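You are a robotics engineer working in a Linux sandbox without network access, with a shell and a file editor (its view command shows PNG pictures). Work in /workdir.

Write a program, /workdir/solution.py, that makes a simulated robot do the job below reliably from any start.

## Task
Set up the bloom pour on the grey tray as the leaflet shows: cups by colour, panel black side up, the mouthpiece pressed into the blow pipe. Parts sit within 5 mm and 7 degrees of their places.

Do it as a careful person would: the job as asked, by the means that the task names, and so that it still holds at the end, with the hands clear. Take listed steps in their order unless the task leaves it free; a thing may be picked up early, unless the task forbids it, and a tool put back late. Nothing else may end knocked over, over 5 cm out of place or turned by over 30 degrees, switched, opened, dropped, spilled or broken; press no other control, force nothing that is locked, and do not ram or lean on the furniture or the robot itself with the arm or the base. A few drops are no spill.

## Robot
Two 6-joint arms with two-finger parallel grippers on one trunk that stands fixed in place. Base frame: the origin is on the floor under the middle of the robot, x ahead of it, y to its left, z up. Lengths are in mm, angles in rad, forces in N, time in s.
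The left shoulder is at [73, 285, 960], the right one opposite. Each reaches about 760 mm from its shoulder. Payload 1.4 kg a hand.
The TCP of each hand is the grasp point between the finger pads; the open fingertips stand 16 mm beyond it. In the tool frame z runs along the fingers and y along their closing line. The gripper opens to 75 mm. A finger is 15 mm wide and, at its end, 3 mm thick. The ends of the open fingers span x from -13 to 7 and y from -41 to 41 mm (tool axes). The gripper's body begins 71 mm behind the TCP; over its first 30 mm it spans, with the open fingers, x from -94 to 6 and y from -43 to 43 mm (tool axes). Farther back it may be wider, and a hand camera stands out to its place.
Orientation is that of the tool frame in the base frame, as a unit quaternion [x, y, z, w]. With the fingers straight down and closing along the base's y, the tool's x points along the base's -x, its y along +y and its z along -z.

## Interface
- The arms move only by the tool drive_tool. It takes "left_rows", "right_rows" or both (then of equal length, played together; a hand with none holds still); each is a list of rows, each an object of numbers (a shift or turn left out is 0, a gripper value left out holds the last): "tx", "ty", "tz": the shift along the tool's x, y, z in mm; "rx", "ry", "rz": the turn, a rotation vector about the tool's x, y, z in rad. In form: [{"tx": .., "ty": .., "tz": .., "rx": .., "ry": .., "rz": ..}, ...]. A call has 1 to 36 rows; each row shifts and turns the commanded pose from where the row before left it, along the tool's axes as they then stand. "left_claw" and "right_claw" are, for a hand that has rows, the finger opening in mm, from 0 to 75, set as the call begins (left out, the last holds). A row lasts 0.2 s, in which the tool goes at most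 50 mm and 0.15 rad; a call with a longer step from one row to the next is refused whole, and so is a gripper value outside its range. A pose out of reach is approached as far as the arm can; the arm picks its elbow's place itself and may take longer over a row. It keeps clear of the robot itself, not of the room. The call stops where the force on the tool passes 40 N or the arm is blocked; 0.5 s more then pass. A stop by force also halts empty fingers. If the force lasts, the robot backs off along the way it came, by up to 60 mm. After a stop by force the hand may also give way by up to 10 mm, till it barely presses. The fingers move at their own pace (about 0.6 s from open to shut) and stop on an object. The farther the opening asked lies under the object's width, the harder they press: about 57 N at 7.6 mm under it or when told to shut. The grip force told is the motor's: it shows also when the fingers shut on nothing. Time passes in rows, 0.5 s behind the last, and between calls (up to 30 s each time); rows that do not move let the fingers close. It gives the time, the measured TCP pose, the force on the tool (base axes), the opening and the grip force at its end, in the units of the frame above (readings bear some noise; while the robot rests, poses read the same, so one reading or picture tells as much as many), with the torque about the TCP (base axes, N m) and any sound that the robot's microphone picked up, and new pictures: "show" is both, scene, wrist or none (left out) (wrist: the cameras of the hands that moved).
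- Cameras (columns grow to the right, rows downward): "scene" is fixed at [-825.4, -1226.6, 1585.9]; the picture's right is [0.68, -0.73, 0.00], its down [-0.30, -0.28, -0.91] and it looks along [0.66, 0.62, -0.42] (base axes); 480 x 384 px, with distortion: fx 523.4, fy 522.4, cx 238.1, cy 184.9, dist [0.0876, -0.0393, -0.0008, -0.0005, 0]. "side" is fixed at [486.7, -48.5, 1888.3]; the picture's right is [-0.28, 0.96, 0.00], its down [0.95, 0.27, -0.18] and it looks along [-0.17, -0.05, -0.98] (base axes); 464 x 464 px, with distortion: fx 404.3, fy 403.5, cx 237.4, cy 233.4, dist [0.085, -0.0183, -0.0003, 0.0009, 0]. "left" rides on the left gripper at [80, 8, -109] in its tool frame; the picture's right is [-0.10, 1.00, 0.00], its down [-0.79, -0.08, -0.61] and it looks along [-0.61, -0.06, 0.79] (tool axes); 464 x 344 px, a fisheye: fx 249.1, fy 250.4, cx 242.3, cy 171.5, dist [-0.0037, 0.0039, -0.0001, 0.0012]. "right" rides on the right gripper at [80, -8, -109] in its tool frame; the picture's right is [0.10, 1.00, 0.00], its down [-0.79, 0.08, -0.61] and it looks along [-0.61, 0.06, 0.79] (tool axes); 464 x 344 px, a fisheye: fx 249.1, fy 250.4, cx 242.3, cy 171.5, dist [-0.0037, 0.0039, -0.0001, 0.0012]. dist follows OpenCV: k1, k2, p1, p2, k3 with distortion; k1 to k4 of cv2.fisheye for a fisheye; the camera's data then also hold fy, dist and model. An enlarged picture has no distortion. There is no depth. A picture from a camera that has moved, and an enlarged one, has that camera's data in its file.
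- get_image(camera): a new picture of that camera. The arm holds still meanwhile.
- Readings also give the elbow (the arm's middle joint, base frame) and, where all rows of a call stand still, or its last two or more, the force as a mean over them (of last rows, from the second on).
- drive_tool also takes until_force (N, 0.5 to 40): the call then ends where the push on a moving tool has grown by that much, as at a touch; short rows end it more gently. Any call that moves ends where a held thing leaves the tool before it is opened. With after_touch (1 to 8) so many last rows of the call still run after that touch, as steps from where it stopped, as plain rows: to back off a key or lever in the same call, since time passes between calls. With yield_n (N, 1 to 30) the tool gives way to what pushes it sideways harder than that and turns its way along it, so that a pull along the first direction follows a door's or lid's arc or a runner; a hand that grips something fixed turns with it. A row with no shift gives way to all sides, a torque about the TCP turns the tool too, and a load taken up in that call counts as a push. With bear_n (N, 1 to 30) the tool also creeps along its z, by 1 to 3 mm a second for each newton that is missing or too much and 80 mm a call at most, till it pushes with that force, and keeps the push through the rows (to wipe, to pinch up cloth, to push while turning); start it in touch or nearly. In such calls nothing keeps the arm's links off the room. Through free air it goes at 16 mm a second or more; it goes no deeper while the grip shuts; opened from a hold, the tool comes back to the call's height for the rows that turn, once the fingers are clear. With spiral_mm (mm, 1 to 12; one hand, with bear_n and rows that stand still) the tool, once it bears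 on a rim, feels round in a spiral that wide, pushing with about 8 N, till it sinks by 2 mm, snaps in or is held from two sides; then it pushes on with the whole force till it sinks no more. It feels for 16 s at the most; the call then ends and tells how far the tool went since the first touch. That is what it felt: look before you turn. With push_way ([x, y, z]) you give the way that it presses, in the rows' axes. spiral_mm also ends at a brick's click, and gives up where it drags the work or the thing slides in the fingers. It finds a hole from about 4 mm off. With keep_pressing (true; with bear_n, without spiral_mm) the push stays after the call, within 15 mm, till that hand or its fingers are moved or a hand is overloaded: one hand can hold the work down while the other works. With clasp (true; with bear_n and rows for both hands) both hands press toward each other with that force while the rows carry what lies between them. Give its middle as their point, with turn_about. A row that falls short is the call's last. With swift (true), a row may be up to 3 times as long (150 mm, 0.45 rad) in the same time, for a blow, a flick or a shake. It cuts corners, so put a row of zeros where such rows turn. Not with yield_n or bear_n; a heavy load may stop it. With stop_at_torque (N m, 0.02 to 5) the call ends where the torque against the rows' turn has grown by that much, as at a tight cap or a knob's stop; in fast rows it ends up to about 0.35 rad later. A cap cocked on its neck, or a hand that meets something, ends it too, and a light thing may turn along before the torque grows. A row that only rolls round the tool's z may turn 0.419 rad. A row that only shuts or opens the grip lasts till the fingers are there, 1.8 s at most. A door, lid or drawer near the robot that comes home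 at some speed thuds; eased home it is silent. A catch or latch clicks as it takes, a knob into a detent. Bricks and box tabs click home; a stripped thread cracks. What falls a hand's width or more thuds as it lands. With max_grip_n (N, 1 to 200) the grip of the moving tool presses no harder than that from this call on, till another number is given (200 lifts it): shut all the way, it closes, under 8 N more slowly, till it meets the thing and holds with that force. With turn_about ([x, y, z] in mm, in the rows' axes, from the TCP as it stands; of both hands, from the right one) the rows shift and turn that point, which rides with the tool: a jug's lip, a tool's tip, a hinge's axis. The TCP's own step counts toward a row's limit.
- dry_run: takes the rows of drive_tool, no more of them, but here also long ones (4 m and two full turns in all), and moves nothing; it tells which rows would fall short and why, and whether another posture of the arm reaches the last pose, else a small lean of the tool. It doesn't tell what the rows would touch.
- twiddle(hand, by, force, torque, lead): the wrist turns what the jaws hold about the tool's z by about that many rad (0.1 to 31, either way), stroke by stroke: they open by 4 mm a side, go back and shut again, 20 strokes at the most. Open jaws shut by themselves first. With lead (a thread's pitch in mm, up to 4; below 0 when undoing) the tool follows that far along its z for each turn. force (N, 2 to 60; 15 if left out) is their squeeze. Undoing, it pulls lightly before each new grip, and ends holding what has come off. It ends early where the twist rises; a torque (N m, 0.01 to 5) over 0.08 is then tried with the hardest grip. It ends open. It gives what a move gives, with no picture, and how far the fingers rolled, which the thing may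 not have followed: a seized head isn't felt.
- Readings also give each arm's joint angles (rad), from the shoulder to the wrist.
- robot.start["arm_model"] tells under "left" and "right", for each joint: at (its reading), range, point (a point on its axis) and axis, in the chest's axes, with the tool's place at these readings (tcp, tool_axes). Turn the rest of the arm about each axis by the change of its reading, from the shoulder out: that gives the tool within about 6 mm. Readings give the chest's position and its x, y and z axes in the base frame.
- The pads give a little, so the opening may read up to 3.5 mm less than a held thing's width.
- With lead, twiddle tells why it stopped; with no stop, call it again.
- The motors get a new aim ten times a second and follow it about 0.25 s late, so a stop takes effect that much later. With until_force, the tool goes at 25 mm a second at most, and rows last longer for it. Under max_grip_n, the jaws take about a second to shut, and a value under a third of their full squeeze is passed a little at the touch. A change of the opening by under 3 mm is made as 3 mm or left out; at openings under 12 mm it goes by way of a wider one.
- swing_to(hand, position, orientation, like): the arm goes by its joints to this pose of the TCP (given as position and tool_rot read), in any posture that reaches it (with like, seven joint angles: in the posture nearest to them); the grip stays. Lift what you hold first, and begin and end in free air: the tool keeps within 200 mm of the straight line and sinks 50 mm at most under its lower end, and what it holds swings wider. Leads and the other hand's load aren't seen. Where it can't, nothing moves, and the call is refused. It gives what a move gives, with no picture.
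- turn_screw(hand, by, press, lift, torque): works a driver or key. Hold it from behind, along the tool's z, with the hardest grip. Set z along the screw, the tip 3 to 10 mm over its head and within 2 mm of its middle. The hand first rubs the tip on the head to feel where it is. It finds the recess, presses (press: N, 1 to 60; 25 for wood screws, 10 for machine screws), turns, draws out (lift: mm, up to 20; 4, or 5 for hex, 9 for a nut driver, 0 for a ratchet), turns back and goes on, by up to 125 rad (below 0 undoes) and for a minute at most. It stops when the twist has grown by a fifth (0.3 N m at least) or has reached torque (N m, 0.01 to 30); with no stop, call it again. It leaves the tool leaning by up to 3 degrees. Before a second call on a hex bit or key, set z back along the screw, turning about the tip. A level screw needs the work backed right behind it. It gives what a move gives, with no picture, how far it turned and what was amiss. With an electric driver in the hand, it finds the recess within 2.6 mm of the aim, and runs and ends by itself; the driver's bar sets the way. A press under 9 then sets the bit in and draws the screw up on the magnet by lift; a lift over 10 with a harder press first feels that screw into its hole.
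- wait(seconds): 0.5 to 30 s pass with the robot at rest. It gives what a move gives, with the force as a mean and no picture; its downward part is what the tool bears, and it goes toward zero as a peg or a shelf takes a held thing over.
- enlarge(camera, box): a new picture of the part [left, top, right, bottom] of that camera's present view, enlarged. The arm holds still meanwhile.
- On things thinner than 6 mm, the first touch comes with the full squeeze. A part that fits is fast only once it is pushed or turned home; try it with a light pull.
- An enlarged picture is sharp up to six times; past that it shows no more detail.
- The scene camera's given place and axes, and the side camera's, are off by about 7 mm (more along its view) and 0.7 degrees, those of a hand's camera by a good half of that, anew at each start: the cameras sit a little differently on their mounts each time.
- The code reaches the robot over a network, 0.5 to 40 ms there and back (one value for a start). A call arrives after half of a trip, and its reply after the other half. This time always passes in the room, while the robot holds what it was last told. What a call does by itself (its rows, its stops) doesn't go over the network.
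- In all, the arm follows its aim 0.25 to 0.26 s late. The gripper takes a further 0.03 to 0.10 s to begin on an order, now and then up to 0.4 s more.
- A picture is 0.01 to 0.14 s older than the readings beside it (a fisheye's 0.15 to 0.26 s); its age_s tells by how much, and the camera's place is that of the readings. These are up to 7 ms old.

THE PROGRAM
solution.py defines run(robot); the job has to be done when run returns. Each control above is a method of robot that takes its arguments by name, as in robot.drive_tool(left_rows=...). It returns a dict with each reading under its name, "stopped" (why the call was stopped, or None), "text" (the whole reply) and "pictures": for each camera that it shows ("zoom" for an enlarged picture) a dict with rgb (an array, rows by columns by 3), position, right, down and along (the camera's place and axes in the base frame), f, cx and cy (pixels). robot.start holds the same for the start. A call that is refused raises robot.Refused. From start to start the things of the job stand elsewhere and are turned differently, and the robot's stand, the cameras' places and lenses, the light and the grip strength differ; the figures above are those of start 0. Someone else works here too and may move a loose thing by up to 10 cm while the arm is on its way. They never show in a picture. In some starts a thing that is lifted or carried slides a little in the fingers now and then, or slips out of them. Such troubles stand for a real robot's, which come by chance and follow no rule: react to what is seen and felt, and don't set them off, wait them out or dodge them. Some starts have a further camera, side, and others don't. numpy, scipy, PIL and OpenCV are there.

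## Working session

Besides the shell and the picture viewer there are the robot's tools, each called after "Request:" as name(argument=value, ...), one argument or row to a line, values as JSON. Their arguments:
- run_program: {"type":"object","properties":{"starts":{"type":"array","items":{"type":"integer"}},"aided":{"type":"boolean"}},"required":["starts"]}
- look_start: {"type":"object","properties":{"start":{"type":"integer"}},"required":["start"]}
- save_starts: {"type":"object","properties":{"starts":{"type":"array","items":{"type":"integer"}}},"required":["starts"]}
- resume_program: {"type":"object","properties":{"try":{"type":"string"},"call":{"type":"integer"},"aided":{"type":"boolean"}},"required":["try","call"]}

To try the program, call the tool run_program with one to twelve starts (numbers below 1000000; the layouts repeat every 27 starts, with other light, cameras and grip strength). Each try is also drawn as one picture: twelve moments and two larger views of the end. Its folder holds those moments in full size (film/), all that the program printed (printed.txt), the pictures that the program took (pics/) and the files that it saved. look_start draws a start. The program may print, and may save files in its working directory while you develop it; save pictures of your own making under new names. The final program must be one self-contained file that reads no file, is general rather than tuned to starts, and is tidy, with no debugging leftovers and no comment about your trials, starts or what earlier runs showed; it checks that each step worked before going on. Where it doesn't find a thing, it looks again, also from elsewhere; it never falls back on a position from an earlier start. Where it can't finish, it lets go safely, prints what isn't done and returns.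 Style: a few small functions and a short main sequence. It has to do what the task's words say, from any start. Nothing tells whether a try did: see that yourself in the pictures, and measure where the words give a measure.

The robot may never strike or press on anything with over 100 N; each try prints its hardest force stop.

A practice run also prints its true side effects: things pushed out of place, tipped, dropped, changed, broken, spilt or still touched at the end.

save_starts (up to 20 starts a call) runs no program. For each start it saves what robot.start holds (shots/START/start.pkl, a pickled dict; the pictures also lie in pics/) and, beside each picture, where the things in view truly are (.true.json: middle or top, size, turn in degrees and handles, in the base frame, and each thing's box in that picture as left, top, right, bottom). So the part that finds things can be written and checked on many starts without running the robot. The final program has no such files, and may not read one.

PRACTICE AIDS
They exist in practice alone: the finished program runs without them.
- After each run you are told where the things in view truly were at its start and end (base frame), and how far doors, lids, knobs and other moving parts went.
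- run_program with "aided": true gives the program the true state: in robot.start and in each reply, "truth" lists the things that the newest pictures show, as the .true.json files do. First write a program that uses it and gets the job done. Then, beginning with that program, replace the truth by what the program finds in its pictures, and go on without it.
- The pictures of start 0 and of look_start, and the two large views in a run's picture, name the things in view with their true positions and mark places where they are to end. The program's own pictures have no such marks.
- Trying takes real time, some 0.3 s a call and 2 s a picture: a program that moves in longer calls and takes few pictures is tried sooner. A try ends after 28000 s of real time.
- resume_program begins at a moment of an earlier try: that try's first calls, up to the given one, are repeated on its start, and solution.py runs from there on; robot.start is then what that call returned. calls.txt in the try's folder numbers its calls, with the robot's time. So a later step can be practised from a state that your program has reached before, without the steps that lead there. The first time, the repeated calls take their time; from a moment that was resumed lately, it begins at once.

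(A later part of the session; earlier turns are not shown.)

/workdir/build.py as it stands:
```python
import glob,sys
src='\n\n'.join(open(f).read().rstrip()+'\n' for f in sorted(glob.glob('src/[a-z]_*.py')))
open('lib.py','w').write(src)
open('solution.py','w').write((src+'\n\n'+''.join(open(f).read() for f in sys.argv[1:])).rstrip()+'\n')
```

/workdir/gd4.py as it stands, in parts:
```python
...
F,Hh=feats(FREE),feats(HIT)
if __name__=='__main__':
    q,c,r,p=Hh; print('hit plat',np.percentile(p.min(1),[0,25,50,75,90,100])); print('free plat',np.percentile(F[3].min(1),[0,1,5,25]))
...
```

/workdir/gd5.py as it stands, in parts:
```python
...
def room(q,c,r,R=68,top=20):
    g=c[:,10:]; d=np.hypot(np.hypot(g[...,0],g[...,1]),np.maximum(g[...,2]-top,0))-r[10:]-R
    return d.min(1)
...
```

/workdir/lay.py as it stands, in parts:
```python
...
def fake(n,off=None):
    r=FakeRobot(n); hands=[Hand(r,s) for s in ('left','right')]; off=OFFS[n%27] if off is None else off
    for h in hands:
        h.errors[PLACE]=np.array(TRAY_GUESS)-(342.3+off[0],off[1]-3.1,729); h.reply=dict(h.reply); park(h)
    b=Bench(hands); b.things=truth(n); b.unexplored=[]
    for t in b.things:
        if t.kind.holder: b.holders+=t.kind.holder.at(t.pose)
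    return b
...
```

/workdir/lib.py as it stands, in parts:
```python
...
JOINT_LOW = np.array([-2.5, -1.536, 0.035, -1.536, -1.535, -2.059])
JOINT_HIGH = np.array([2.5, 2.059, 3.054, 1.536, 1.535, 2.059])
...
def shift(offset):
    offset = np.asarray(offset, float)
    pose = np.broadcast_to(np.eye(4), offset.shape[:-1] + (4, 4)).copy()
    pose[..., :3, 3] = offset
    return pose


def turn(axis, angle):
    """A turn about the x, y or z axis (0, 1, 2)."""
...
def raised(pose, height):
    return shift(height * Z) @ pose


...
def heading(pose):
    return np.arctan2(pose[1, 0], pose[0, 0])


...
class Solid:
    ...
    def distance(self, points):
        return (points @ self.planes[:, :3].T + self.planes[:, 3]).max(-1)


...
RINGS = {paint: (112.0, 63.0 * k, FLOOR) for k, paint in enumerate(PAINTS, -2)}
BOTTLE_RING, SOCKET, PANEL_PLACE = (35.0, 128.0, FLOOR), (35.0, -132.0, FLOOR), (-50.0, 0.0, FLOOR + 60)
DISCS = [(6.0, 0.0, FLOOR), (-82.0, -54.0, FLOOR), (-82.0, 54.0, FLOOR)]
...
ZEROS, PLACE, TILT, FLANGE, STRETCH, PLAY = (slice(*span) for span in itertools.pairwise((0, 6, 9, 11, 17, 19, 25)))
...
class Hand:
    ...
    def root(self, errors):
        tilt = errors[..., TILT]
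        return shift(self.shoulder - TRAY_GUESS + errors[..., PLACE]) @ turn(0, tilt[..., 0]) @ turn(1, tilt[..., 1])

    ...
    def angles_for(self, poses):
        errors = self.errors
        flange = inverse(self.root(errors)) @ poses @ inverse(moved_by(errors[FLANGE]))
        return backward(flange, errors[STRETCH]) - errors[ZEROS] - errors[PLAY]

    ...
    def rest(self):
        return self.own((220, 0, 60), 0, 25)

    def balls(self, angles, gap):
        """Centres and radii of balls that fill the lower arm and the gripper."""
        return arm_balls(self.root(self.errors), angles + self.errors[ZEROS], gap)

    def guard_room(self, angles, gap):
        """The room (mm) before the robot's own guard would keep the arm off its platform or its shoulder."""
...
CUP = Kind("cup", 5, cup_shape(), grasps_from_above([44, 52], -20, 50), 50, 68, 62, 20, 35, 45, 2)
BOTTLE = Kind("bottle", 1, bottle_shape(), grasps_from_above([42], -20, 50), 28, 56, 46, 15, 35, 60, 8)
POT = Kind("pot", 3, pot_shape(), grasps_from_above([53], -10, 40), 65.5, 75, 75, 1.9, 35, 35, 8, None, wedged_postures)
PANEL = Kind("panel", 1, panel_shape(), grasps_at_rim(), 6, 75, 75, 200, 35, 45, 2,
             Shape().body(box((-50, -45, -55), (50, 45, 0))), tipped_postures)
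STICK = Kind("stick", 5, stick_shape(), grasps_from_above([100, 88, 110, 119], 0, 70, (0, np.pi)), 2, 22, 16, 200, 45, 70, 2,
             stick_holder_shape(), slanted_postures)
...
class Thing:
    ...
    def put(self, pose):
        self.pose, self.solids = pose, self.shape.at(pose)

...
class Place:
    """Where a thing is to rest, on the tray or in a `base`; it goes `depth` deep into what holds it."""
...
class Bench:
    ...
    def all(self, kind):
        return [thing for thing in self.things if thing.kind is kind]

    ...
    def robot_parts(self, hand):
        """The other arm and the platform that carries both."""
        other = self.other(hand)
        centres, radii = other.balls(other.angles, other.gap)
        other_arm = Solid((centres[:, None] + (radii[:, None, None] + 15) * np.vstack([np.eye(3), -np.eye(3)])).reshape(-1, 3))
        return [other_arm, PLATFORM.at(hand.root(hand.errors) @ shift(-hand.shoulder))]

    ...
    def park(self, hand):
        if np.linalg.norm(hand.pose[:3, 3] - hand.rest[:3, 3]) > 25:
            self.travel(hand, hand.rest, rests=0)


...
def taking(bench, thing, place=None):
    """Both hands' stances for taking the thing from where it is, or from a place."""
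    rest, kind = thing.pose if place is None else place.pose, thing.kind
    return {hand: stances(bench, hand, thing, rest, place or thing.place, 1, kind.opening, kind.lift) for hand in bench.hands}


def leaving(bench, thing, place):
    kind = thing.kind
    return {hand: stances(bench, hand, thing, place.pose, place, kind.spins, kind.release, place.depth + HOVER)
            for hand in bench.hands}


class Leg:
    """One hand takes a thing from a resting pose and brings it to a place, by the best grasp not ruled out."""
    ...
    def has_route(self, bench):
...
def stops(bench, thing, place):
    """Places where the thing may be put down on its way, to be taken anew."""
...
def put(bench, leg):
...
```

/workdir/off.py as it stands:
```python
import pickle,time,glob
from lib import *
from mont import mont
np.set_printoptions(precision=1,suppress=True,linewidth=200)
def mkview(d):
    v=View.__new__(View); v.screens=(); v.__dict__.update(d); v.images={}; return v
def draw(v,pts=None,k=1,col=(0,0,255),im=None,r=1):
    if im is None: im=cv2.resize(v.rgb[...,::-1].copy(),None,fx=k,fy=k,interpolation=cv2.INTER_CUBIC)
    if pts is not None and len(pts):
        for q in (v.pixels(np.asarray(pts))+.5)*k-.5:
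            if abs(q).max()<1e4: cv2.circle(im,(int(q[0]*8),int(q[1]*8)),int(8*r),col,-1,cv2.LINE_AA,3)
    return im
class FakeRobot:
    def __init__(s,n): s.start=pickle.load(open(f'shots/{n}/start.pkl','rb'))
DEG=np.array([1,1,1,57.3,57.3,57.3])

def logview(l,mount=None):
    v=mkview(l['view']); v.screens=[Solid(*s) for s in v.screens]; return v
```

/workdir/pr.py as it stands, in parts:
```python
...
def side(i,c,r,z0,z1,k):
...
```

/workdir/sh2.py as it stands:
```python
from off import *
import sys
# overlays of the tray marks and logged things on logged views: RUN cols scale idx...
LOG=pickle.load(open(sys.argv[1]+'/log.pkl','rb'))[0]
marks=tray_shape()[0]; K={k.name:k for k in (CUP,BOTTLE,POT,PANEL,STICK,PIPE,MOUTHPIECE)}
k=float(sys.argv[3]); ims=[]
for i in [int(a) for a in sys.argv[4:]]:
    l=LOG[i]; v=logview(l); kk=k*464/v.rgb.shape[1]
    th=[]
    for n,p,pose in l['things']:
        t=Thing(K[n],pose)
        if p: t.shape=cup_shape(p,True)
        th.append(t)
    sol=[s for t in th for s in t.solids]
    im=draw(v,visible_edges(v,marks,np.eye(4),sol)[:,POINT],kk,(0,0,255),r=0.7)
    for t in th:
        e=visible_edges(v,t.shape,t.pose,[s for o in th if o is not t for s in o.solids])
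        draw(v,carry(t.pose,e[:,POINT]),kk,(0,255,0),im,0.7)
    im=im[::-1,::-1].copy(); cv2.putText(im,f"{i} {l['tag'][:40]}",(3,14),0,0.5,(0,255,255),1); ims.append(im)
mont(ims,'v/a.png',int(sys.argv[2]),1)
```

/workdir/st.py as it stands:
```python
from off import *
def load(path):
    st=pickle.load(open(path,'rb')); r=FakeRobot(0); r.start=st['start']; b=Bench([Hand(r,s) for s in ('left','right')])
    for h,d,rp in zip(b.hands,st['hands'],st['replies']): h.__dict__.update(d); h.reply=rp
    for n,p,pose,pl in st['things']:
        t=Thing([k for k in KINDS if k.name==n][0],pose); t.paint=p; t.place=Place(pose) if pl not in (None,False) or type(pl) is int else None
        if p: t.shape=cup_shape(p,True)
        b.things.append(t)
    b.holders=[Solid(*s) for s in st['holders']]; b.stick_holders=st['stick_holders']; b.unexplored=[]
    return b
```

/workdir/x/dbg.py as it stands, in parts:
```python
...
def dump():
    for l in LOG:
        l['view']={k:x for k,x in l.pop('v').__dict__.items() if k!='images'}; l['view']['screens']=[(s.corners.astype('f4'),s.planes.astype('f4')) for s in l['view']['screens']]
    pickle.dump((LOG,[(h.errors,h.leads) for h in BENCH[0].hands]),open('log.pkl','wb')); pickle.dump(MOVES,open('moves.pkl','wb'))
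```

Request:
run_program(
  starts=[0,3,7,8],
  aided=true,
)

```text
start 0: the program ran to its end; ended at 400 s after 421 calls; force stops 0; side effects: bs pot0 broken; picture: runs/046_start0/film.png
truly, at the start (base frame, mm): stand pot middle [472.0, 236.0, 759.0], turned -101.0 degrees; stand pot middle [442.0, 362.0, 759.0], turned 180.0 degrees; primed oval panel middle [267.0, 302.0, 787.0], turned -90.0 degrees; mixing stick middle [483.0, -195.0, 794.0], turned 0.0 degrees; lidded black paint cup middle [292.0, -308.0, 754.0], turned -90.0 degrees; lidded white paint cup middle [220.0, -404.0, 754.0], turned -76.0 degrees; stand pot middle [387.0, -300.0, 759.0], turned -80.0 degrees; lidded pink paint cup middle [217.0, -308.0, 754.0], turned -90.0 degrees; mixing stick middle [483.0, -318.0, 794.0], turned 0.0 degrees; mixing stick middle [483.0, -236.0, 794.0], turned 0.0 degrees; lidded yellow paint cup middle [217.0, -228.0, 754.0], turned -90.0 degrees; mixing stick middle [483.0, -359.0, 794.0], turned 0.0 degrees; lidded purple paint cup middle [292.0, -228.0, 754.0], turned -90.0 degrees; activator bottle middle [326.0, -403.0, 771.0], turned -24.0 degrees; short blow pipe middle [377.0, -395.0, 802.0], turned 180.0 degrees; mixing stick middle [483.0, -277.0, 794.0], turned 0.0 degrees
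truly, at the end (base frame, mm): stand pot middle [491.0, 235.0, 759.0], turned -100.0 degrees; stand pot middle [447.0, 360.0, 759.0], turned -178.0 degrees; primed oval panel middle [267.0, 302.0, 787.0], turned -90.0 degrees; mixing stick middle [483.0, -195.0, 794.0], turned 0.0 degrees; lidded black paint cup middle [292.0, -308.0, 754.0], turned -90.0 degrees; lidded white paint cup middle [220.0, -404.0, 754.0], turned -76.0 degrees; stand pot middle [387.0, -300.0, 759.0], turned -80.0 degrees; lidded pink paint cup middle [217.0, -308.0, 754.0], turned -90.0 degrees; mixing stick middle [483.0, -318.0, 794.0], turned 0.0 degrees; mixing stick middle [483.0, -236.0, 794.0], turned 0.0 degrees; lidded yellow paint cup middle [217.0, -228.0, 754.0], turned -90.0 degrees; mixing stick middle [483.0, -359.0, 794.0], turned 0.0 degrees; lidded purple paint cup middle [292.0, -228.0, 754.0], turned -90.0 degrees; activator bottle middle [326.0, -403.0, 771.0], turned -24.0 degrees; short blow pipe middle [377.0, -395.0, 802.0], turned 180.0 degrees; mixing stick middle [483.0, -277.0, 794.0], turned 0.0 degrees
A 58:64.3/1.4>1.2 q4; 59:64.3/1.1>1.8; 58:64.3/1.4>1.5; 59:64.3/1.4>1.5 q4; 57:64.4/2.4>1.9; 60:64.3/1.5>0.7; 58:64.3/1.3>2.0 q4; 60:64.1/0.9S>0.8; 57:64.3/0.9>1.0; 59:64.1/0.6>0.8 q2; 59:64.1/0.6>0.6; 60:64.0/0.0>0.1; 60:64.1/0.4>0.3 q1; 60:64.1/0.8>0.3; 59:64.1/0.8S>0.3; 60:64.1/0.5S>0.4 q2; 60:64.3/1.2>0.9; 58:64.3/1.3>1.3 dent 6
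B 59:62.3/1.9>1.7 q4; 59:62.3/2.3>2.1; 60:62.3/1.3>1.6; 60:62.4/1.9>1.9 q4; 61:62.3/2.3>2.2; 60:62.4/2.0>2.1; 62:62.3/2.5>1.6 q3; 60:62.4/2.6>2.3; 59:62.4/3.1>2.4; 56:61.6/0.1S>0.0 q10 LOSTCRACK dent 10

start 3: the program ran to its end; ended at 488 s after 513 calls; force stops 0; side effects: none; picture: runs/046_start3/film.png
truly, at the start (base frame, mm): stand pot middle [492.0, 237.0, 759.0], turned -130.0 degrees; stand pot middle [492.0, 362.0, 759.0], turned 180.0 degrees; primed oval panel middle [317.0, 302.0, 787.0], turned -90.0 degrees; mixing stick middle [533.0, -195.0, 794.0], turned 0.0 degrees; lidded black paint cup middle [342.0, -308.0, 754.0], turned -90.0 degrees; lidded white paint cup middle [272.0, -411.0, 754.0], turned -5.0 degrees; stand pot middle [437.0, -300.0, 759.0], turned -80.0 degrees; lidded pink paint cup middle [267.0, -308.0, 754.0], turned -90.0 degrees; mixing stick middle [533.0, -318.0, 794.0], turned 0.0 degrees; mixing stick middle [533.0, -236.0, 794.0], turned 0.0 degrees; lidded yellow paint cup middle [267.0, -228.0, 754.0], turned -90.0 degrees; mixing stick middle [533.0, -359.0, 794.0], turned 0.0 degrees; lidded purple paint cup middle [342.0, -228.0, 754.0], turned -90.0 degrees; activator bottle middle [339.0, -405.0, 771.0], turned 118.0 degrees; short blow pipe middle [427.0, -395.0, 802.0], turned 180.0 degrees; mixing stick middle [533.0, -277.0, 794.0], turned 0.0 degrees
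truly, at the end (base frame, mm): stand pot middle [512.0, 235.0, 759.0], turned -130.0 degrees; stand pot middle [496.0, 359.0, 759.0], turned -176.0 degrees; primed oval panel middle [317.0, 302.0, 787.0], turned -90.0 degrees; mixing stick middle [533.0, -195.0, 794.0], turned 0.0 degrees; lidded black paint cup middle [342.0, -308.0, 754.0], turned -90.0 degrees; lidded white paint cup middle [272.0, -411.0, 754.0], turned -5.0 degrees; stand pot middle [437.0, -300.0, 759.0], turned -80.0 degrees; lidded pink paint cup middle [267.0, -308.0, 754.0], turned -90.0 degrees; mixing stick middle [533.0, -318.0, 794.0], turned 0.0 degrees; mixing stick middle [533.0, -236.0, 794.0], turned 0.0 degrees; lidded yellow paint cup middle [267.0, -228.0, 754.0], turned -90.0 degrees; mixing stick middle [533.0, -359.0, 794.0], turned 0.0 degrees; lidded purple paint cup middle [342.0, -228.0, 754.0], turned -90.0 degrees; activator bottle middle [339.0, -405.0, 771.0], turned 118.0 degrees; short blow pipe middle [427.0, -395.0, 802.0], turned 180.0 degrees; mixing stick middle [533.0, -277.0, 794.0], turned 0.0 degrees
A 58:64.3/1.5>2.1 q3; 60:64.2/1.6>1.5; 58:64.3/2.6>2.3; 60:64.2/1.6>1.1 q4; 59:64.3/1.7>2.6; 58:64.3/1.2>1.8; 58:64.3/1.6>1.8 q4; 60:64.2/1.4>1.1; 57:64.3/1.6>1.7; 60:64.2/1.1>1.4 q3; 60:64.1/0.0S>0.7; 58:64.1/0.5>0.9s; 62:64.1/0.8>0.2 q0; 61:64.1/0.2>0.4; 61:64.1/0.1>0.0; 62:64.1/0.8S>0.6 q2; 60:64.2/0.8>1.5; 58:64.2/1.4>1.3 dent 0
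B 57:62.4/2.4>2.6 q5; 58:62.4/2.5>2.5; 60:62.3/1.7>1.9; 55:62.6/3.2>2.4 q8; 59:61.9/2.3S>2.1; 58:62.3/2.7>1.5; 59:62.4/2.1>2.3 q6; 57:62.6/3.9>3.7; 57:62.1/3.3S>3.5; 53:62.6/3.6>3.5 q9; 56:62.0/2.4S>2.5; 56:62.4/2.1>2.3; 55:62.4/2.9>2.7 q9; 57:62.3/2.0>1.7; 50:62.6/3.4>3.5; 54:62.1/3.0S>3.0 q9; 52:62.5/3.3>3.2; 52:61.6/4.0S>3.3 dent 3

start 7: the program ran to its end; ended at 429 s after 446 calls; force stops 0; side effects: bs pot0 broken; picture: runs/046_start7/film.png
truly, at the start (base frame, mm): stand pot middle [492.0, 287.0, 759.0], turned -130.0 degrees; stand pot middle [492.0, 412.0, 759.0], turned 180.0 degrees; primed oval panel middle [317.0, 352.0, 787.0], turned -90.0 degrees; mixing stick middle [533.0, -145.0, 794.0], turned 0.0 degrees; lidded black paint cup middle [342.0, -258.0, 754.0], turned -90.0 degrees; lidded white paint cup middle [241.0, -326.0, 754.0], turned 93.0 degrees; stand pot middle [437.0, -250.0, 759.0], turned -80.0 degrees; lidded pink paint cup middle [267.0, -258.0, 754.0], turned -90.0 degrees; mixing stick middle [533.0, -268.0, 794.0], turned 0.0 degrees; mixing stick middle [533.0, -186.0, 794.0], turned 0.0 degrees; lidded yellow paint cup middle [267.0, -178.0, 754.0], turned -90.0 degrees; mixing stick middle [533.0, -309.0, 794.0], turned 0.0 degrees; lidded purple paint cup middle [342.0, -178.0, 754.0], turned -90.0 degrees; activator bottle middle [330.0, -358.0, 771.0], turned 100.0 degrees; short blow pipe middle [427.0, -345.0, 802.0], turned 180.0 degrees; mixing stick middle [533.0, -227.0, 794.0], turned 0.0 degrees
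truly, at the end (base frame, mm): stand pot middle [518.0, 289.0, 759.0], turned -129.0 degrees; stand pot middle [495.0, 411.0, 759.0], turned -179.0 degrees; primed oval panel middle [317.0, 352.0, 787.0], turned -90.0 degrees; mixing stick middle [533.0, -145.0, 794.0], turned 0.0 degrees; lidded black paint cup middle [342.0, -258.0, 754.0], turned -90.0 degrees; lidded white paint cup middle [241.0, -326.0, 754.0], turned 93.0 degrees; stand pot middle [437.0, -250.0, 759.0], turned -80.0 degrees; lidded pink paint cup middle [267.0, -258.0, 754.0], turned -90.0 degrees; mixing stick middle [533.0, -268.0, 794.0], turned 0.0 degrees; mixing stick middle [533.0, -186.0, 794.0], turned 0.0 degrees; lidded yellow paint cup middle [267.0, -178.0, 754.0], turned -90.0 degrees; mixing stick middle [533.0, -309.0, 794.0], turned 0.0 degrees; lidded purple paint cup middle [342.0, -178.0, 754.0], turned -90.0 degrees; activator bottle middle [330.0, -358.0, 771.0], turned 100.0 degrees; short blow pipe middle [427.0, -345.0, 802.0], turned 180.0 degrees; mixing stick middle [533.0, -227.0, 794.0], turned 0.0 degrees
A 58:64.3/2.2>1.7 q4; 60:64.3/1.1>1.4; 57:64.3/2.7>2.3; 60:64.3/2.3>1.8 q4; 58:64.3/2.3>2.9; 58:64.3/2.4>1.7; 59:64.3/1.8>1.7 q4; 62:64.3/1.5>1.3; 59:64.3/1.2>1.4; 58:64.3/1.5>1.3 q4; 60:64.3/0.9S>0.4; 59:64.3/0.4>0.3s; 59:64.3/0.9>0.6 q1; 61:64.3/0.4S>0.5; 61:64.3/1.1>1.2s; 63:64.3/0.6>0.6 q1; 57:64.3/1.6>1.8; 57:64.3/1.9>1.6 dent -1
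B 57:62.6/2.9>3.1 q5s; 57:62.6/2.6>2.6; 60:62.2/1.6>2.0; 59:62.6/2.8>2.6 q6; 58:62.6/2.5>2.7; 56:61.5/2.8S>2.8; 56:61.9/2.2S>2.9 q8; 55:62.6/3.1>3.1; 53:62.2/3.7S>2.8; 52:62.6/2.8>3.4 q10; 52:62.2/3.5S>3.3CRACK dent 5

start 8: the program ran to its end; ended at 287 s after 287 calls; force stops 0; side effects: none; picture: runs/046_start8/film.png
truly, at the start (base frame, mm): stand pot middle [542.0, 337.0, 759.0], turned -130.0 degrees; stand pot middle [542.0, 462.0, 759.0], turned 180.0 degrees; primed oval panel middle [367.0, 402.0, 787.0], turned -90.0 degrees; mixing stick middle [583.0, -95.0, 794.0], turned 0.0 degrees; lidded black paint cup middle [392.0, -208.0, 754.0], turned -90.0 degrees; lidded white paint cup middle [317.0, -288.0, 754.0], turned -90.0 degrees; stand pot middle [487.0, -200.0, 759.0], turned -80.0 degrees; lidded pink paint cup middle [317.0, -208.0, 754.0], turned -90.0 degrees; mixing stick middle [583.0, -218.0, 794.0], turned 0.0 degrees; mixing stick middle [583.0, -136.0, 794.0], turned 0.0 degrees; lidded yellow paint cup middle [317.0, -128.0, 754.0], turned -90.0 degrees; mixing stick middle [583.0, -259.0, 794.0], turned 0.0 degrees; lidded purple paint cup middle [392.0, -128.0, 754.0], turned -90.0 degrees; activator bottle middle [392.0, -288.0, 771.0], turned -90.0 degrees; short blow pipe middle [477.0, -295.0, 802.0], turned 180.0 degrees; mixing stick middle [583.0, -177.0, 794.0], turned 0.0 degrees
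truly, at the end (base frame, mm): stand pot middle [544.0, 338.0, 759.0], turned -128.0 degrees; stand pot middle [542.0, 462.0, 759.0], turned 180.0 degrees; primed oval panel middle [367.0, 402.0, 787.0], turned -90.0 degrees; mixing stick middle [583.0, -95.0, 794.0], turned 0.0 degrees; lidded black paint cup middle [392.0, -208.0, 754.0], turned -90.0 degrees; lidded white paint cup middle [317.0, -288.0, 754.0], turned -90.0 degrees; stand pot middle [487.0, -200.0, 759.0], turned -80.0 degrees; lidded pink paint cup middle [317.0, -208.0, 754.0], turned -90.0 degrees; mixing stick middle [583.0, -218.0, 794.0], turned 0.0 degrees; mixing stick middle [583.0, -136.0, 794.0], turned 0.0 degrees; lidded yellow paint cup middle [317.0, -128.0, 754.0], turned -90.0 degrees; mixing stick middle [583.0, -259.0, 794.0], turned 0.0 degrees; lidded purple paint cup middle [392.0, -128.0, 754.0], turned -90.0 degrees; activator bottle middle [392.0, -288.0, 771.0], turned -90.0 degrees; short blow pipe middle [477.0, -295.0, 802.0], turned 180.0 degrees; mixing stick middle [583.0, -177.0, 794.0], turned 0.0 degrees
A 59:64.3/1.5>1.9 q3; 58:64.5/2.1>2.2; 59:64.3/1.8>2.1; 59:64.3/2.5>1.8 q4; 60:64.3/2.0>1.7; 60:64.3/1.5>2.0; 60:64.3/2.0>1.8 q4 LOST; 62:64.3/1.3>0.3; 58:64.3/2.3>2.4; 60:64.3/0.9>1.5 q2 LOST; 58:64.3/1.5>1.4; 61:64.0/0.1>0.0; 59:64.3/1.1>0.7 q2 LOST; 61:64.0/0.3>0.7s; 59:64.3/1.0>1.5; 61:64.3/1.5>1.0 q2 LOST; 60:64.3/1.4>0.8; 59:64.3/1.6>1.6 dent 0
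NoWay('the left arm cannot reach')
```

```bash
cd /workdir; cat >> st.py <<'E'

def final(run):
    """Bench at the end of a run (last state + last logged poses)."""
    import re
    path=max(glob.glob(f'runs/{run}/state*.pkl'),key=lambda p:int(re.findall(r'(\d+)\.pkl',p)[0])); b=load(path)
    LOG,E=pickle.load(open(f'runs/{run}/log.pkl','rb'))
    for t,(n,p,pose) in zip(b.things,LOG[-1]['things']):
        if np.linalg.norm((t.pose-pose)[:3,3])>40: t.place=Place(pose)
        t.put(pose)
    for h,(e,l) in zip(b.hands,E): h.errors=e; h.angles=h.aim=h.angles_for(h.rest)
    return b
E
python build.py; cat > q1.py <<'E'
from st import *
b=final('044_start0'); t=b.all(PANEL)[0]; print(t.pose[:3,3],np.degrees(heading(t.pose)))
place=Place(shift(PANEL_PLACE))
s,e=taking(b,t),leaving(b,t,place)
for h in b.hands:
    print(h.side,h.root(h.errors)[:3,3],h.errors[:6]*57.3,'take',np.isfinite(s[h].costs).sum(),s[h].costs.min(),'leave',np.isfinite(e[h].costs).sum(),e[h].costs.min(),'both',np.sort(s[h].costs+e[h].costs)[:8])
leg=Leg(t,t.pose,place,s,e)
for k in range(8):
    c=leg.cost; print(round(c,1),leg.hand.side,leg.choice,leg.has_route(b))
for stop in stops(b,t,place):
    l,k=leaving(b,t,stop),taking(b,t,stop)
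    print(stop.pose[:2,3],round(heading(stop.pose),1),[(round((s[h].costs+l[h].costs).min(),0),round((k[h].costs+e[h].costs).min(),0)) for h in b.hands])
E
time python q1.py
```

```text
[-75.  304.9  53.7] -0.13869533142889628
left [-283.4  303.3  226.8] [ 0.2  0.6  0.  -0.7  0.9  1.6] take 0 inf leave 10 7.81091814783888 both [inf inf inf inf inf inf inf inf]
right [-268.  -291.2  225.2] [ 0.3  0.9  0.4  2.6  2.  -2.5] take 18 9.03637235034737 leave 4 10.204375806637541 both [inf inf inf inf inf inf inf inf]
inf left (np.int64(0), np.int64(0)) True
inf left (np.int64(0), np.int64(0)) True
inf left (np.int64(0), np.int64(0)) True
inf left (np.int64(0), np.int64(0)) True
inf left (np.int64(0), np.int64(0)) True
inf left (np.int64(0), np.int64(0)) True
inf left (np.int64(0), np.int64(0)) True
inf left (np.int64(0), np.int64(0)) True
[-50.   0.] -0.3 [(np.float64(inf), np.float64(inf)), (np.float64(inf), np.float64(inf))]
[-50.   0.] 0.0 [(np.float64(inf), np.float64(16.0)), (np.float64(inf), np.float64(20.0))]
[-50.   0.] 0.4 [(np.float64(inf), np.float64(inf)), (np.float64(inf), np.float64(inf))]
[-20.   0.] -0.3 [(np.float64(inf), np.float64(inf)), (np.float64(inf), np.float64(inf))]
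[-20.   0.] 0.0 [(np.float64(inf), np.float64(26.0)), (np.float64(inf), np.float64(inf))]
[-20.   0.] 0.4 [(np.float64(inf), np.float64(inf)), (np.float64(inf), np.float64(inf))]
real	0m4.977s
user	0m7.409s
sys	0m0.130s
```

```bash
cd /workdir; cat > q2.py <<'E'
from st import *
for s in (0,2,4,7):
    b=load(f'runs/044_start{s}/state36.pkl')
    t=b.all(PANEL)[0]; print(s,t.pose[:3,3],np.degrees(heading(t.pose)),[ (round(np.degrees(heading(t.pose)),1)) for t in b.all(STICK)], [h.errors[:6]*57.3 for h in b.hands])
LOG=pickle.load(open('runs/044_start0/log.pkl','rb'))[0]
print([(i,l['side'][0],l['tag'][:12]) for i,l in enumerate(LOG[:20])])
LOG[5]['things']=LOG[6]['things']=LOG[7]['things']=LOG[8]['things']=LOG[20]['things']
import os; os.makedirs('v/r',exist_ok=True); pickle.dump((LOG[:10],0),open('v/r/log.pkl','wb'))
E
python q2.py; python sh2.py v/r 2 1.2 5 6 7 8; cat lay.py
```

```text
0 [-75.  304.9  53.7] -0.13869533142889628 [np.float64(0.3), np.float64(0.1), np.float64(-0.5), np.float64(-0.1), np.float64(0.1)] [array([-0.1,  0.3,  0. , -0.5,  0.8,  1.4]), array([ 0.5,  0.3,  1.2,  1.9,  2. , -2.4])]
2 [-74.9 305.2  53.7] -0.2557703952910817 [np.float64(0.1), np.float64(-0.5), np.float64(0.2), np.float64(0.2), np.float64(-0.1)] [array([-0.1,  0.8,  0.1,  1.5, -1. ,  2.1]), array([ 0.2,  0.2,  0.1, -1.2,  0.1, -0.3])]
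4 [-74.9 305.3  54. ] -0.19878120703140134 [np.float64(-0.1), np.float64(-0.3), np.float64(-0.2), np.float64(-0.4), np.float64(-0.3)] [array([-0.3,  1.3,  0.8, -0.9, -1.6,  3.9]), array([-0.7,  0.8,  0.3,  1.6, -2.5, -1. ])]
7 [-75.  305.1  54.2] -0.11879642146307995 [np.float64(-0.1), np.float64(-0.4), np.float64(-0.3), np.float64(0.1), np.float64(0.0)] [array([ 0.3,  0.6, -0.1,  1.9, -0.2, -1.5]), array([ 0.5,  0.2, -0.5, -0.3,  1. ,  1.4])]
[(0, 'l', 'find_fingers'), (1, 'l', 'find_fingers'), (2, 'l', 'find_tray<ex'), (3, 'l', 'look_over<ex'), (4, 'l', 'look_over<ex'), (5, 'l', 'look_over<ex'), (6, 'l', 'look_over<ex'), (7, 'l', 'look_over<ex'), (8, 'l', 'look_over<ex'), (9, 'r', 'find_fingers'), (10, 'r', 'find_fingers'), (11, 'r', 'find_tray<ex'), (12, 'r', 'look_over<ex'), (13, 'r', 'look_over<ex'), (14, 'r', 'look_over<ex'), (15, 'r', 'look_over<ex'), (16, 'r', 'look_over<ex'), (17, 'r', 'look_over<ex'), (18, 'r', 'check_around'), (19, 'r', 'check_around')]
from off import *
import json
OFFS={0:(0,0),5:(0,0),10:(0,0),11:(0,0),12:(0,0),18:(0,0),1:(100,150),4:(100,150),14:(100,150),2:(0,50),13:(0,50),19:(0,50),3:(50,0),15:(50,0),6:(100,100),8:(100,100),16:(100,100),7:(50,50),9:(50,50),17:(50,50)}
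def truth(n):
    T={}
    for f in glob.glob(f'shots/{n}/pics/*.true.json'):
        for t in json.load(open(f))['things']: T[(t['name'],tuple(t['centre']))]=t
    o=np.array([342.3+OFFS[n%27][0],OFFS[n%27][1]-3.1,0]); out=[]
    for (k,c),t in sorted(T.items()):
        p=np.array(c)-o; p[2]=0; kind=[K for K in (CUP,BOTTLE,POT,PANEL,STICK,PIPE) if K.name in k][0]
        yaw=np.radians(t['yaw'])+(np.pi/2 if kind in (CUP,PANEL) else 0)
        if kind is PANEL: p[2]=55
        th=Thing(kind,shift(p)@turn(2,yaw))
        if kind is CUP: th.paint=k.split()[1]
        out.append(th)
    for K,ps in ((STICK,[(140.7,-191.9-41*k,0) for k in range(5)]),(PIPE,[(34.7,-391.9,0)]),(MOUTHPIECE,[(110,-399.3,0)])):
        out=[t for t in out if t.kind is not K]+[Thing(K,shift(p)) for p in ps]
    return out
def fake(n,off=None):
    r=FakeRobot(n); hands=[Hand(r,s) for s in ('left','right')]; off=OFFS[n%27] if off is None else off
    for h in hands:
        h.errors[PLACE]=np.array(TRAY_GUESS)-(342.3+off[0],off[1]-3.1,729); h.reply=dict(h.reply); park(h)
    b=Bench(hands); b.things=truth(n); b.unexplored=[]
    for t in b.things:
        if t.kind.holder: b.holders+=t.kind.holder.at(t.pose)
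    return b
def park(h): h.angles=h.angles_for(h.root(h.errors)@shift((220,0,60))@pointing(0,np.radians(25)))
```

View /workdir/v/a.png

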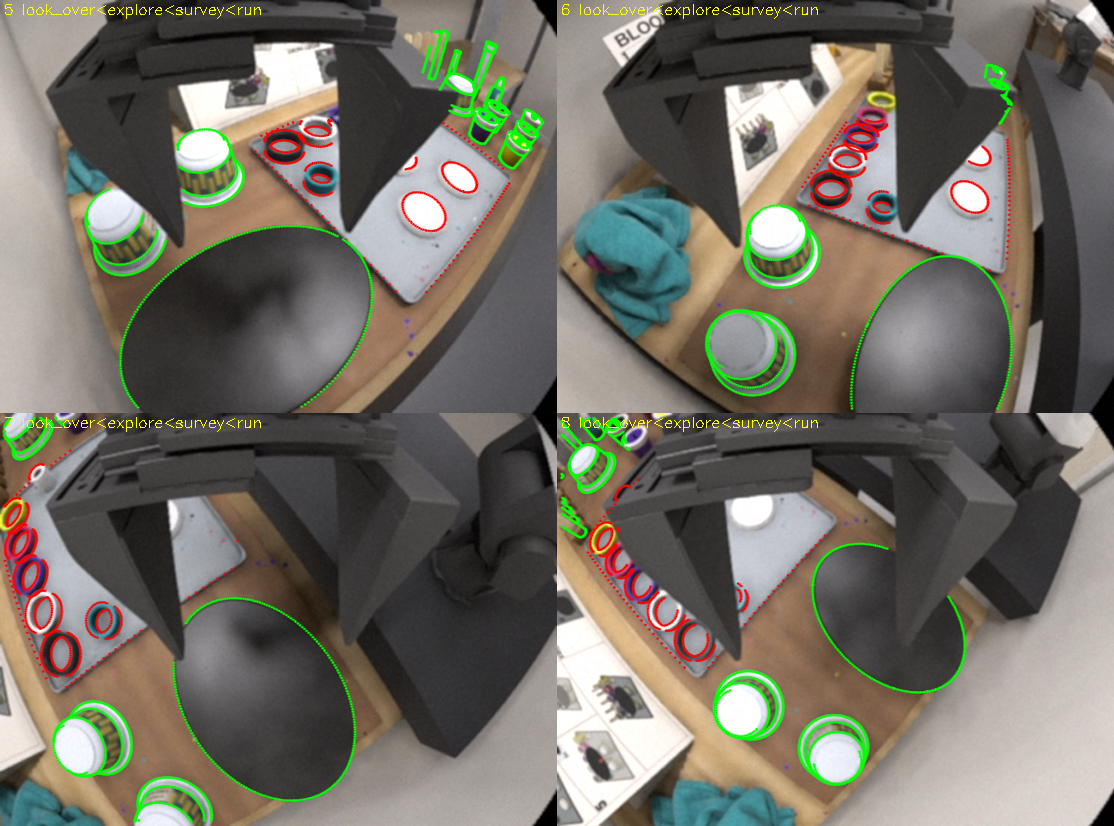

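```bash
cd /workdir; cat > q3.py <<'E'
from lay import *
import lib,sys
def ready(n,seed):
    b=fake(n); rng=np.random.default_rng(seed)
    for h in b.hands: h.errors[ZEROS]=np.radians(rng.normal(0,(.4,.6,.6,1.5,1.6,2.2))); h.errors[PLACE]+=rng.normal(0,3,3); park(h)
    for t in b.all(CUP): t.put(shift(RINGS[t.paint]))
    b.all(BOTTLE)[0].put(shift(BOTTLE_RING))
    for t,d in zip(b.all(POT),DISCS): t.put(shift(d))
    b.stick_holders=[t.pose for t in b.all(STICK)]
    return b
def gd(T):
    a=np.degrees(np.arctan2(T[1,3]/96,T[0,3]/62)); return f"{a:.0f}/{(np.degrees(np.arctan2(T[1,2],T[0,2])-np.arctan2(-T[1,3],-T[0,3]))+180)%360-180:.0f}/{'u' if T[2,1]>0 else 'd'}"
if __name__=='__main__':
  for n in (0,2,3,7,6,1):
    for seed in range(3):
        b=ready(n,seed); t=b.all(PANEL)[0]; place=Place(shift(PANEL_PLACE)); s,e=taking(b,t),leaving(b,t,place)
        print(n,' | '.join(f"{h.side[0]} {np.isfinite(s[h].costs).sum()} {np.isfinite(e[h].costs).sum()} {np.isfinite(s[h].costs+e[h].costs).sum()} {(s[h].costs+e[h].costs).min():.0f}" for h in b.hands))
        if seed==0:
            for h in b.hands:
                for nm,c in (('take',s[h].costs),('leave',e[h].costs)):
                    i=np.argsort(c); i=i[np.isfinite(c[i])]; i=[k for k in i if PANEL.tools[k][1,3]<0 or nm=='take'][:14]
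                    print('   ',h.side[0],nm,' '.join(f"{gd(PANEL.tools[k])}:{c[k]:.0f}" for k in i))
  print(len(PANEL.tools))
E
time python q3.py
```

```text
0 l 0 10 0 inf | r 18 40 2 29
    l take 
    l leave -100/10/d:7 -110/20/d:9 -110/30/d:10 -100/20/d:13 -90/0/d:14
    r take -60/-20/d:9 -60/-10/d:10 -70/-10/d:10 -80/30/u:12 -80/0/d:12 -50/0/u:12 -90/30/u:12 -70/0/d:12 -100/30/u:12 -60/10/u:12 -70/20/u:12 -50/-10/u:13 -50/-10/d:13 -80/20/u:13
    r leave -80/-10/u:8 -70/-30/u:10 -80/-20/u:12 -70/-20/u:13 -90/20/u:14 -90/-10/u:14 -90/10/u:14 -90/0/u:14 -80/0/u:14 -40/-20/u:15 -70/0/u:16 -80/10/u:16 -60/-10/u:16 -50/-20/u:16
0 l 0 12 0 inf | r 19 40 2 29
0 l 0 10 0 inf | r 19 40 2 29
2 l 0 10 0 inf | r 15 56 3 29
    l take 
    l leave -100/10/d:8 -110/20/d:9 -110/30/d:10 -100/20/d:12 -90/0/d:14
    r take -60/-10/d:9 -60/-20/d:9 -70/-10/d:10 -50/-10/d:10 -70/0/d:11 -80/10/d:12 -80/0/d:12 -90/30/u:12 -100/30/u:12 -80/20/u:13 -50/-10/u:14 -40/-30/u:14 -60/0/d:15 -100/20/u:16
    r leave -80/-10/u:8 -70/-30/u:10 -80/-20/u:12 -70/-20/u:13 -40/-10/u:14 -90/20/u:14 -90/-10/u:14 -90/10/u:14 -90/0/u:14 -70/-30/d:14 -80/0/u:15 -40/-20/u:15 -70/10/u:16 -60/0/u:16
2 l 0 12 0 inf | r 14 58 3 29
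2 l 0 12 0 inf | r 15 56 2 29
3 l 3 22 0 inf | r 41 54 9 16
    l take -70/-40/u:10 -80/-30/u:10 -90/-20/u:15
    l leave -110/30/d:7 -100/10/d:7 -100/20/d:8 -100/30/d:8 -110/20/d:9 -90/20/d:12 -90/30/d:12 -90/10/d:13 -100/30/u:13 -90/0/d:14 -90/30/u:17
    r take -110/20/u:8 -110/20/d:8 -110/10/u:8 -120/20/u:8 -80/-10/d:8 -70/-40/u:8 -100/0/u:8 -100/10/d:8 -120/30/d:8 -90/-10/u:8 -70/-30/d:9 -90/0/d:9 -70/-20/d:9 -100/10/u:9
    r leave -80/-20/u:7 -70/-30/u:7 -80/-10/u:8 -70/-40/u:8 -80/-30/u:8 -80/-40/u:9 -90/-30/u:11 -90/-40/u:11 -90/-20/u:12 -80/-30/d:12 -90/-10/u:13 -70/-20/u:13 -90/20/u:14 -80/-40/d:14
3 l 3 22 0 inf | r 42 54 10 16
3 l 3 24 0 inf | r 42 52 10 16
7 l 7 18 0 inf | r 39 68 11 16
    l take -70/-40/u:9 -80/-30/u:10 -80/-20/u:11 -90/-10/u:13 -90/-20/u:14 -70/-30/u:16 -100/0/u:18
    l leave -110/30/d:6 -100/20/d:7 -100/30/d:8 -100/10/d:8 -110/20/d:9 -90/30/d:11 -90/20/d:12 -90/10/d:13 -90/0/d:14
    r take -110/20/u:8 -110/20/d:8 -110/10/u:8 -80/-10/d:8 -120/20/u:8 -70/-40/u:8 -100/0/u:8 -70/-30/d:8 -100/10/d:8 -120/30/d:8 -90/-10/u:8 -80/-20/d:9 -90/0/d:9 -70/-20/d:9
    r leave -70/-30/u:7 -70/-40/u:8 -80/-10/u:8 -80/-20/u:8 -80/-30/u:8 -80/-40/u:9 -70/-30/d:11 -90/-30/u:11 -80/-30/d:11 -90/-40/u:11 -80/-20/d:11 -90/-20/u:12 -90/-10/u:13 -70/-20/u:13
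7 l 8 18 0 inf | r 39 68 12 16
7 l 7 18 0 inf | r 41 66 12 16
6 l 25 18 0 inf | r 60 78 19 15
    l take -70/-40/u:7 -120/0/u:8 -110/-10/u:8 -80/-30/u:9 -110/0/u:9 -120/10/u:9 -90/-10/u:9 -100/0/u:9 -100/-20/u:9 -80/-40/u:9 -90/-20/u:9 -110/-20/u:9 -100/-10/u:9 -90/-30/u:9
    l leave -100/30/d:6 -110/30/d:7 -100/20/d:8 -100/10/d:8 -90/30/d:9 -110/20/d:9 -90/20/d:10 -90/10/d:12 -90/0/d:14
    r take -90/-20/d:7 -100/-10/d:7 -110/0/d:7 -120/10/d:7 -120/20/d:7 -80/-30/d:7 -70/-30/d:8 -80/-20/d:8 -90/-10/d:8 -100/0/d:8 -110/10/d:8 -110/20/d:8 -120/20/u:8 -120/10/u:8
    r leave -70/-30/u:6 -80/-20/u:7 -70/-40/u:7 -80/-30/u:8 -80/-10/u:8 -80/-40/u:8 -70/-30/d:8 -70/-20/d:9 -80/-20/d:9 -80/-10/d:10 -90/-40/u:10 -80/-30/d:10 -90/-20/u:11 -90/-30/u:11
6 l 25 18 0 inf | r 60 78 19 15
6 l 24 18 0 inf | r 62 72 17 15
1 l 28 18 0 inf | r 34 82 12 17
    l take -70/-40/u:7 -120/0/u:8 -120/10/u:8 -110/0/u:8 -110/-10/u:8 -90/-10/u:8 -100/0/u:8 -80/-30/u:9 -110/10/u:9 -120/20/u:9 -80/-20/u:9 -90/-20/u:9 -100/-10/u:9 -100/-20/u:9
    l leave -100/30/d:7 -110/30/d:7 -100/20/d:8 -100/10/d:8 -90/30/d:9 -110/20/d:10 -90/20/d:10 -90/10/d:13 -90/0/d:14
    r take -100/0/d:8 -110/10/d:8 -90/-10/d:8 -120/20/d:8 -110/20/d:8 -100/10/d:8 -110/0/d:8 -120/10/d:8 -80/-20/d:8 -120/30/d:9 -80/-10/d:9 -90/0/d:9 -100/-10/d:9 -80/-30/d:10
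    r leave -70/-30/u:6 -70/-40/u:7 -80/-30/u:7 -80/-20/u:7 -70/-20/d:7 -80/-40/u:7 -60/-20/d:8 -70/-30/d:8 -80/-10/u:8 -80/-10/d:8 -80/-20/d:9 -90/-40/u:10 -80/-30/d:10 -90/-20/u:11
1 l 29 18 0 inf | r 39 82 15 17
1 l 27 18 0 inf | r 39 80 14 17
262
real	0m15.782s
user	0m24.072s
sys	0m1.037s
```

```bash
cd /workdir; cat > why.py <<'E'
from st import *
def why(b,hand,pose,gap,*without):
    q=hand.angles_for(pose[None]); room=np.minimum(q-JOINT_LOW,JOINT_HIGH-q)[0]*70; out=[(room.min(),f'j{room.argmin()}{"+" if (JOINT_HIGH-q[0])[room.argmin()]*70==room.min() else "-"}'),(35*(q[0,2]-.42),'elbow'),(hand.guard_room(q,gap)[0],'guard')]
    c,r=hand.balls(q,gap); r=r+np.clip(r-8,0,3)
    groups=[(str(t),t.solids) for t in b.things if t not in without]+[('holder',b.holders),('fix',b.fixtures)]+[(f'room{k}',[s]) for k,s in enumerate(b.room)]+list(zip(('arm','platform'),[[s] for s in b.robot_parts(hand)]))
    for n,ss in groups:
        d=np.min([s.distance(c[0])-r for s in ss],0); k=d.argmin(); out.append((d[k],f"{n}@{'fore' if k<6 else 'wrist' if k<10 else 'cam' if k>=len(r)-6 else 'motor' if k>=len(r)-10 else 'body' if k>=len(r)-50 else 'finger'}"))
    return min(out)
def explain(b,hand,thing,rest,place,spins,gap,height,g):
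    kind=thing.kind; res=[]
    for spin in turn(2,np.arange(spins)*2*np.pi/spins):
        for tools,entries,cost in kind.postures(kind.tools[g:g+1],place):
            T,E=rest@spin@tools[0],rest@spin@entries[0]
            res.append(min((*why(b,hand,P,gap,thing),n) for n,P in (('at',T),('up',raised(T,height)),('entry',E),('back',E@shift(-kind.back*Z)))))
    return res
E
cat > q1.py <<'E'
from why import *
from q3 import gd
b=final('044_start0'); t=b.all(PANEL)[0]; place=Place(shift(PANEL_PLACE)); s=taking(b,t); h=b.hands[1]; print(h.errors[PLACE],h.errors[TILT],h.errors[FLANGE])
i=np.argsort(s[h].costs)[:18]
for g in i:
    r=sorted(explain(b,h,t,place.pose,place,2,75,16,g))[::-1][:2]; print(gd(PANEL.tools[g]),f'{s[h].costs[g]:.0f}',[f'{a:.0f} {n} {w}' for a,n,w in r])
e=leaving(b,t,place)
for g in [k for k in np.argsort(e[h].costs)[:4] if PANEL.tools[k][1,3]<0]+[k for k in range(262) if gd(PANEL.tools[k]) in('-80/-20/u','-90/0/u','-90/-10/u','-90/10/u','-80/0/u')]:
    r=sorted(explain(b,h,t,t.pose,None,1,75,35,g))[::-1][:3]; print('take',gd(PANEL.tools[g]),f'{e[h].costs[g]:.0f}',[f'{a:.0f} {n} {w}' for a,n,w in r])
E
python q1.py
```

```text
[62.  78.7 -5.8] [ 0. -0.] [-2.1  0.3 -2.   0.   0.  -0. ]
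-60/-10/d 9 ['-62 j5+ back', '-63 j3+ up']
-60/-20/d 10 ['-45 j5- back', '-48 j5- back']
-70/0/d 11 ['-62 j5+ entry', '-62 j3+ up']
-50/-10/d 13 ['-46 j5+ entry', '-61 j3+ up']
-80/10/d 14 ['-41 j5+ entry', '-60 j5+ entry']
-70/-10/d 14 ['-56 j5- back', '-60 j5- back']
-50/0/u 14 ['-8 stick@wrist at', '-19 stick@wrist at']
-80/30/u 15 ['-16 stick@wrist at', '-26 stick@wrist back']
-90/30/u 16 ['-9 stick@wrist at', '-21 stick@wrist back']
-70/20/u 16 ['-18 stick@wrist at', '-25 stick@wrist at']
-60/10/u 16 ['-15 stick@wrist at', '-24 stick@wrist back']
-80/20/u 17 ['-10 stick@wrist entry', '-23 stick@wrist at']
-50/-10/u 17 ['-2 stick@wrist entry', '-14 stick@wrist at']
-60/0/u 17 ['-6 stick@wrist entry', '-20 stick@wrist at']
-70/10/u 17 ['-9 stick@wrist entry', '-24 stick@wrist at']
-40/-30/u 17 ['2 fix@finger entry', '-0 fix@finger entry']
-100/30/u 18 ['-3 pot@finger entry', '-4 pot@finger entry']
-90/20/u 18 ['2 fix@finger entry', '-2 stick@wrist back']
take -80/-10/u 10 ['-15 platform@cam entry', '-17 platform@cam back', '-17 platform@cam at']
take -70/-20/u 11 ['-11 platform@cam at', '-12 platform@cam at', '-15 platform@cam back']
take -90/-10/u inf ['-27 platform@cam entry', '-32 platform@cam entry', '-35 platform@cam at']
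take -90/0/u inf ['-21 platform@cam entry', '-21 platform@cam entry', '-21 platform@cam entry']
take -90/10/u inf ['-5 platform@cam entry', '-6 bottle@body back', '-6 bottle@body back']
take -80/-20/u inf ['-27 platform@cam entry', '-29 platform@cam entry', '-30 platform@cam entry']
take -80/0/u inf ['-7 bottle@body back', '-8 bottle@body back', '-8 bottle@body back']
```

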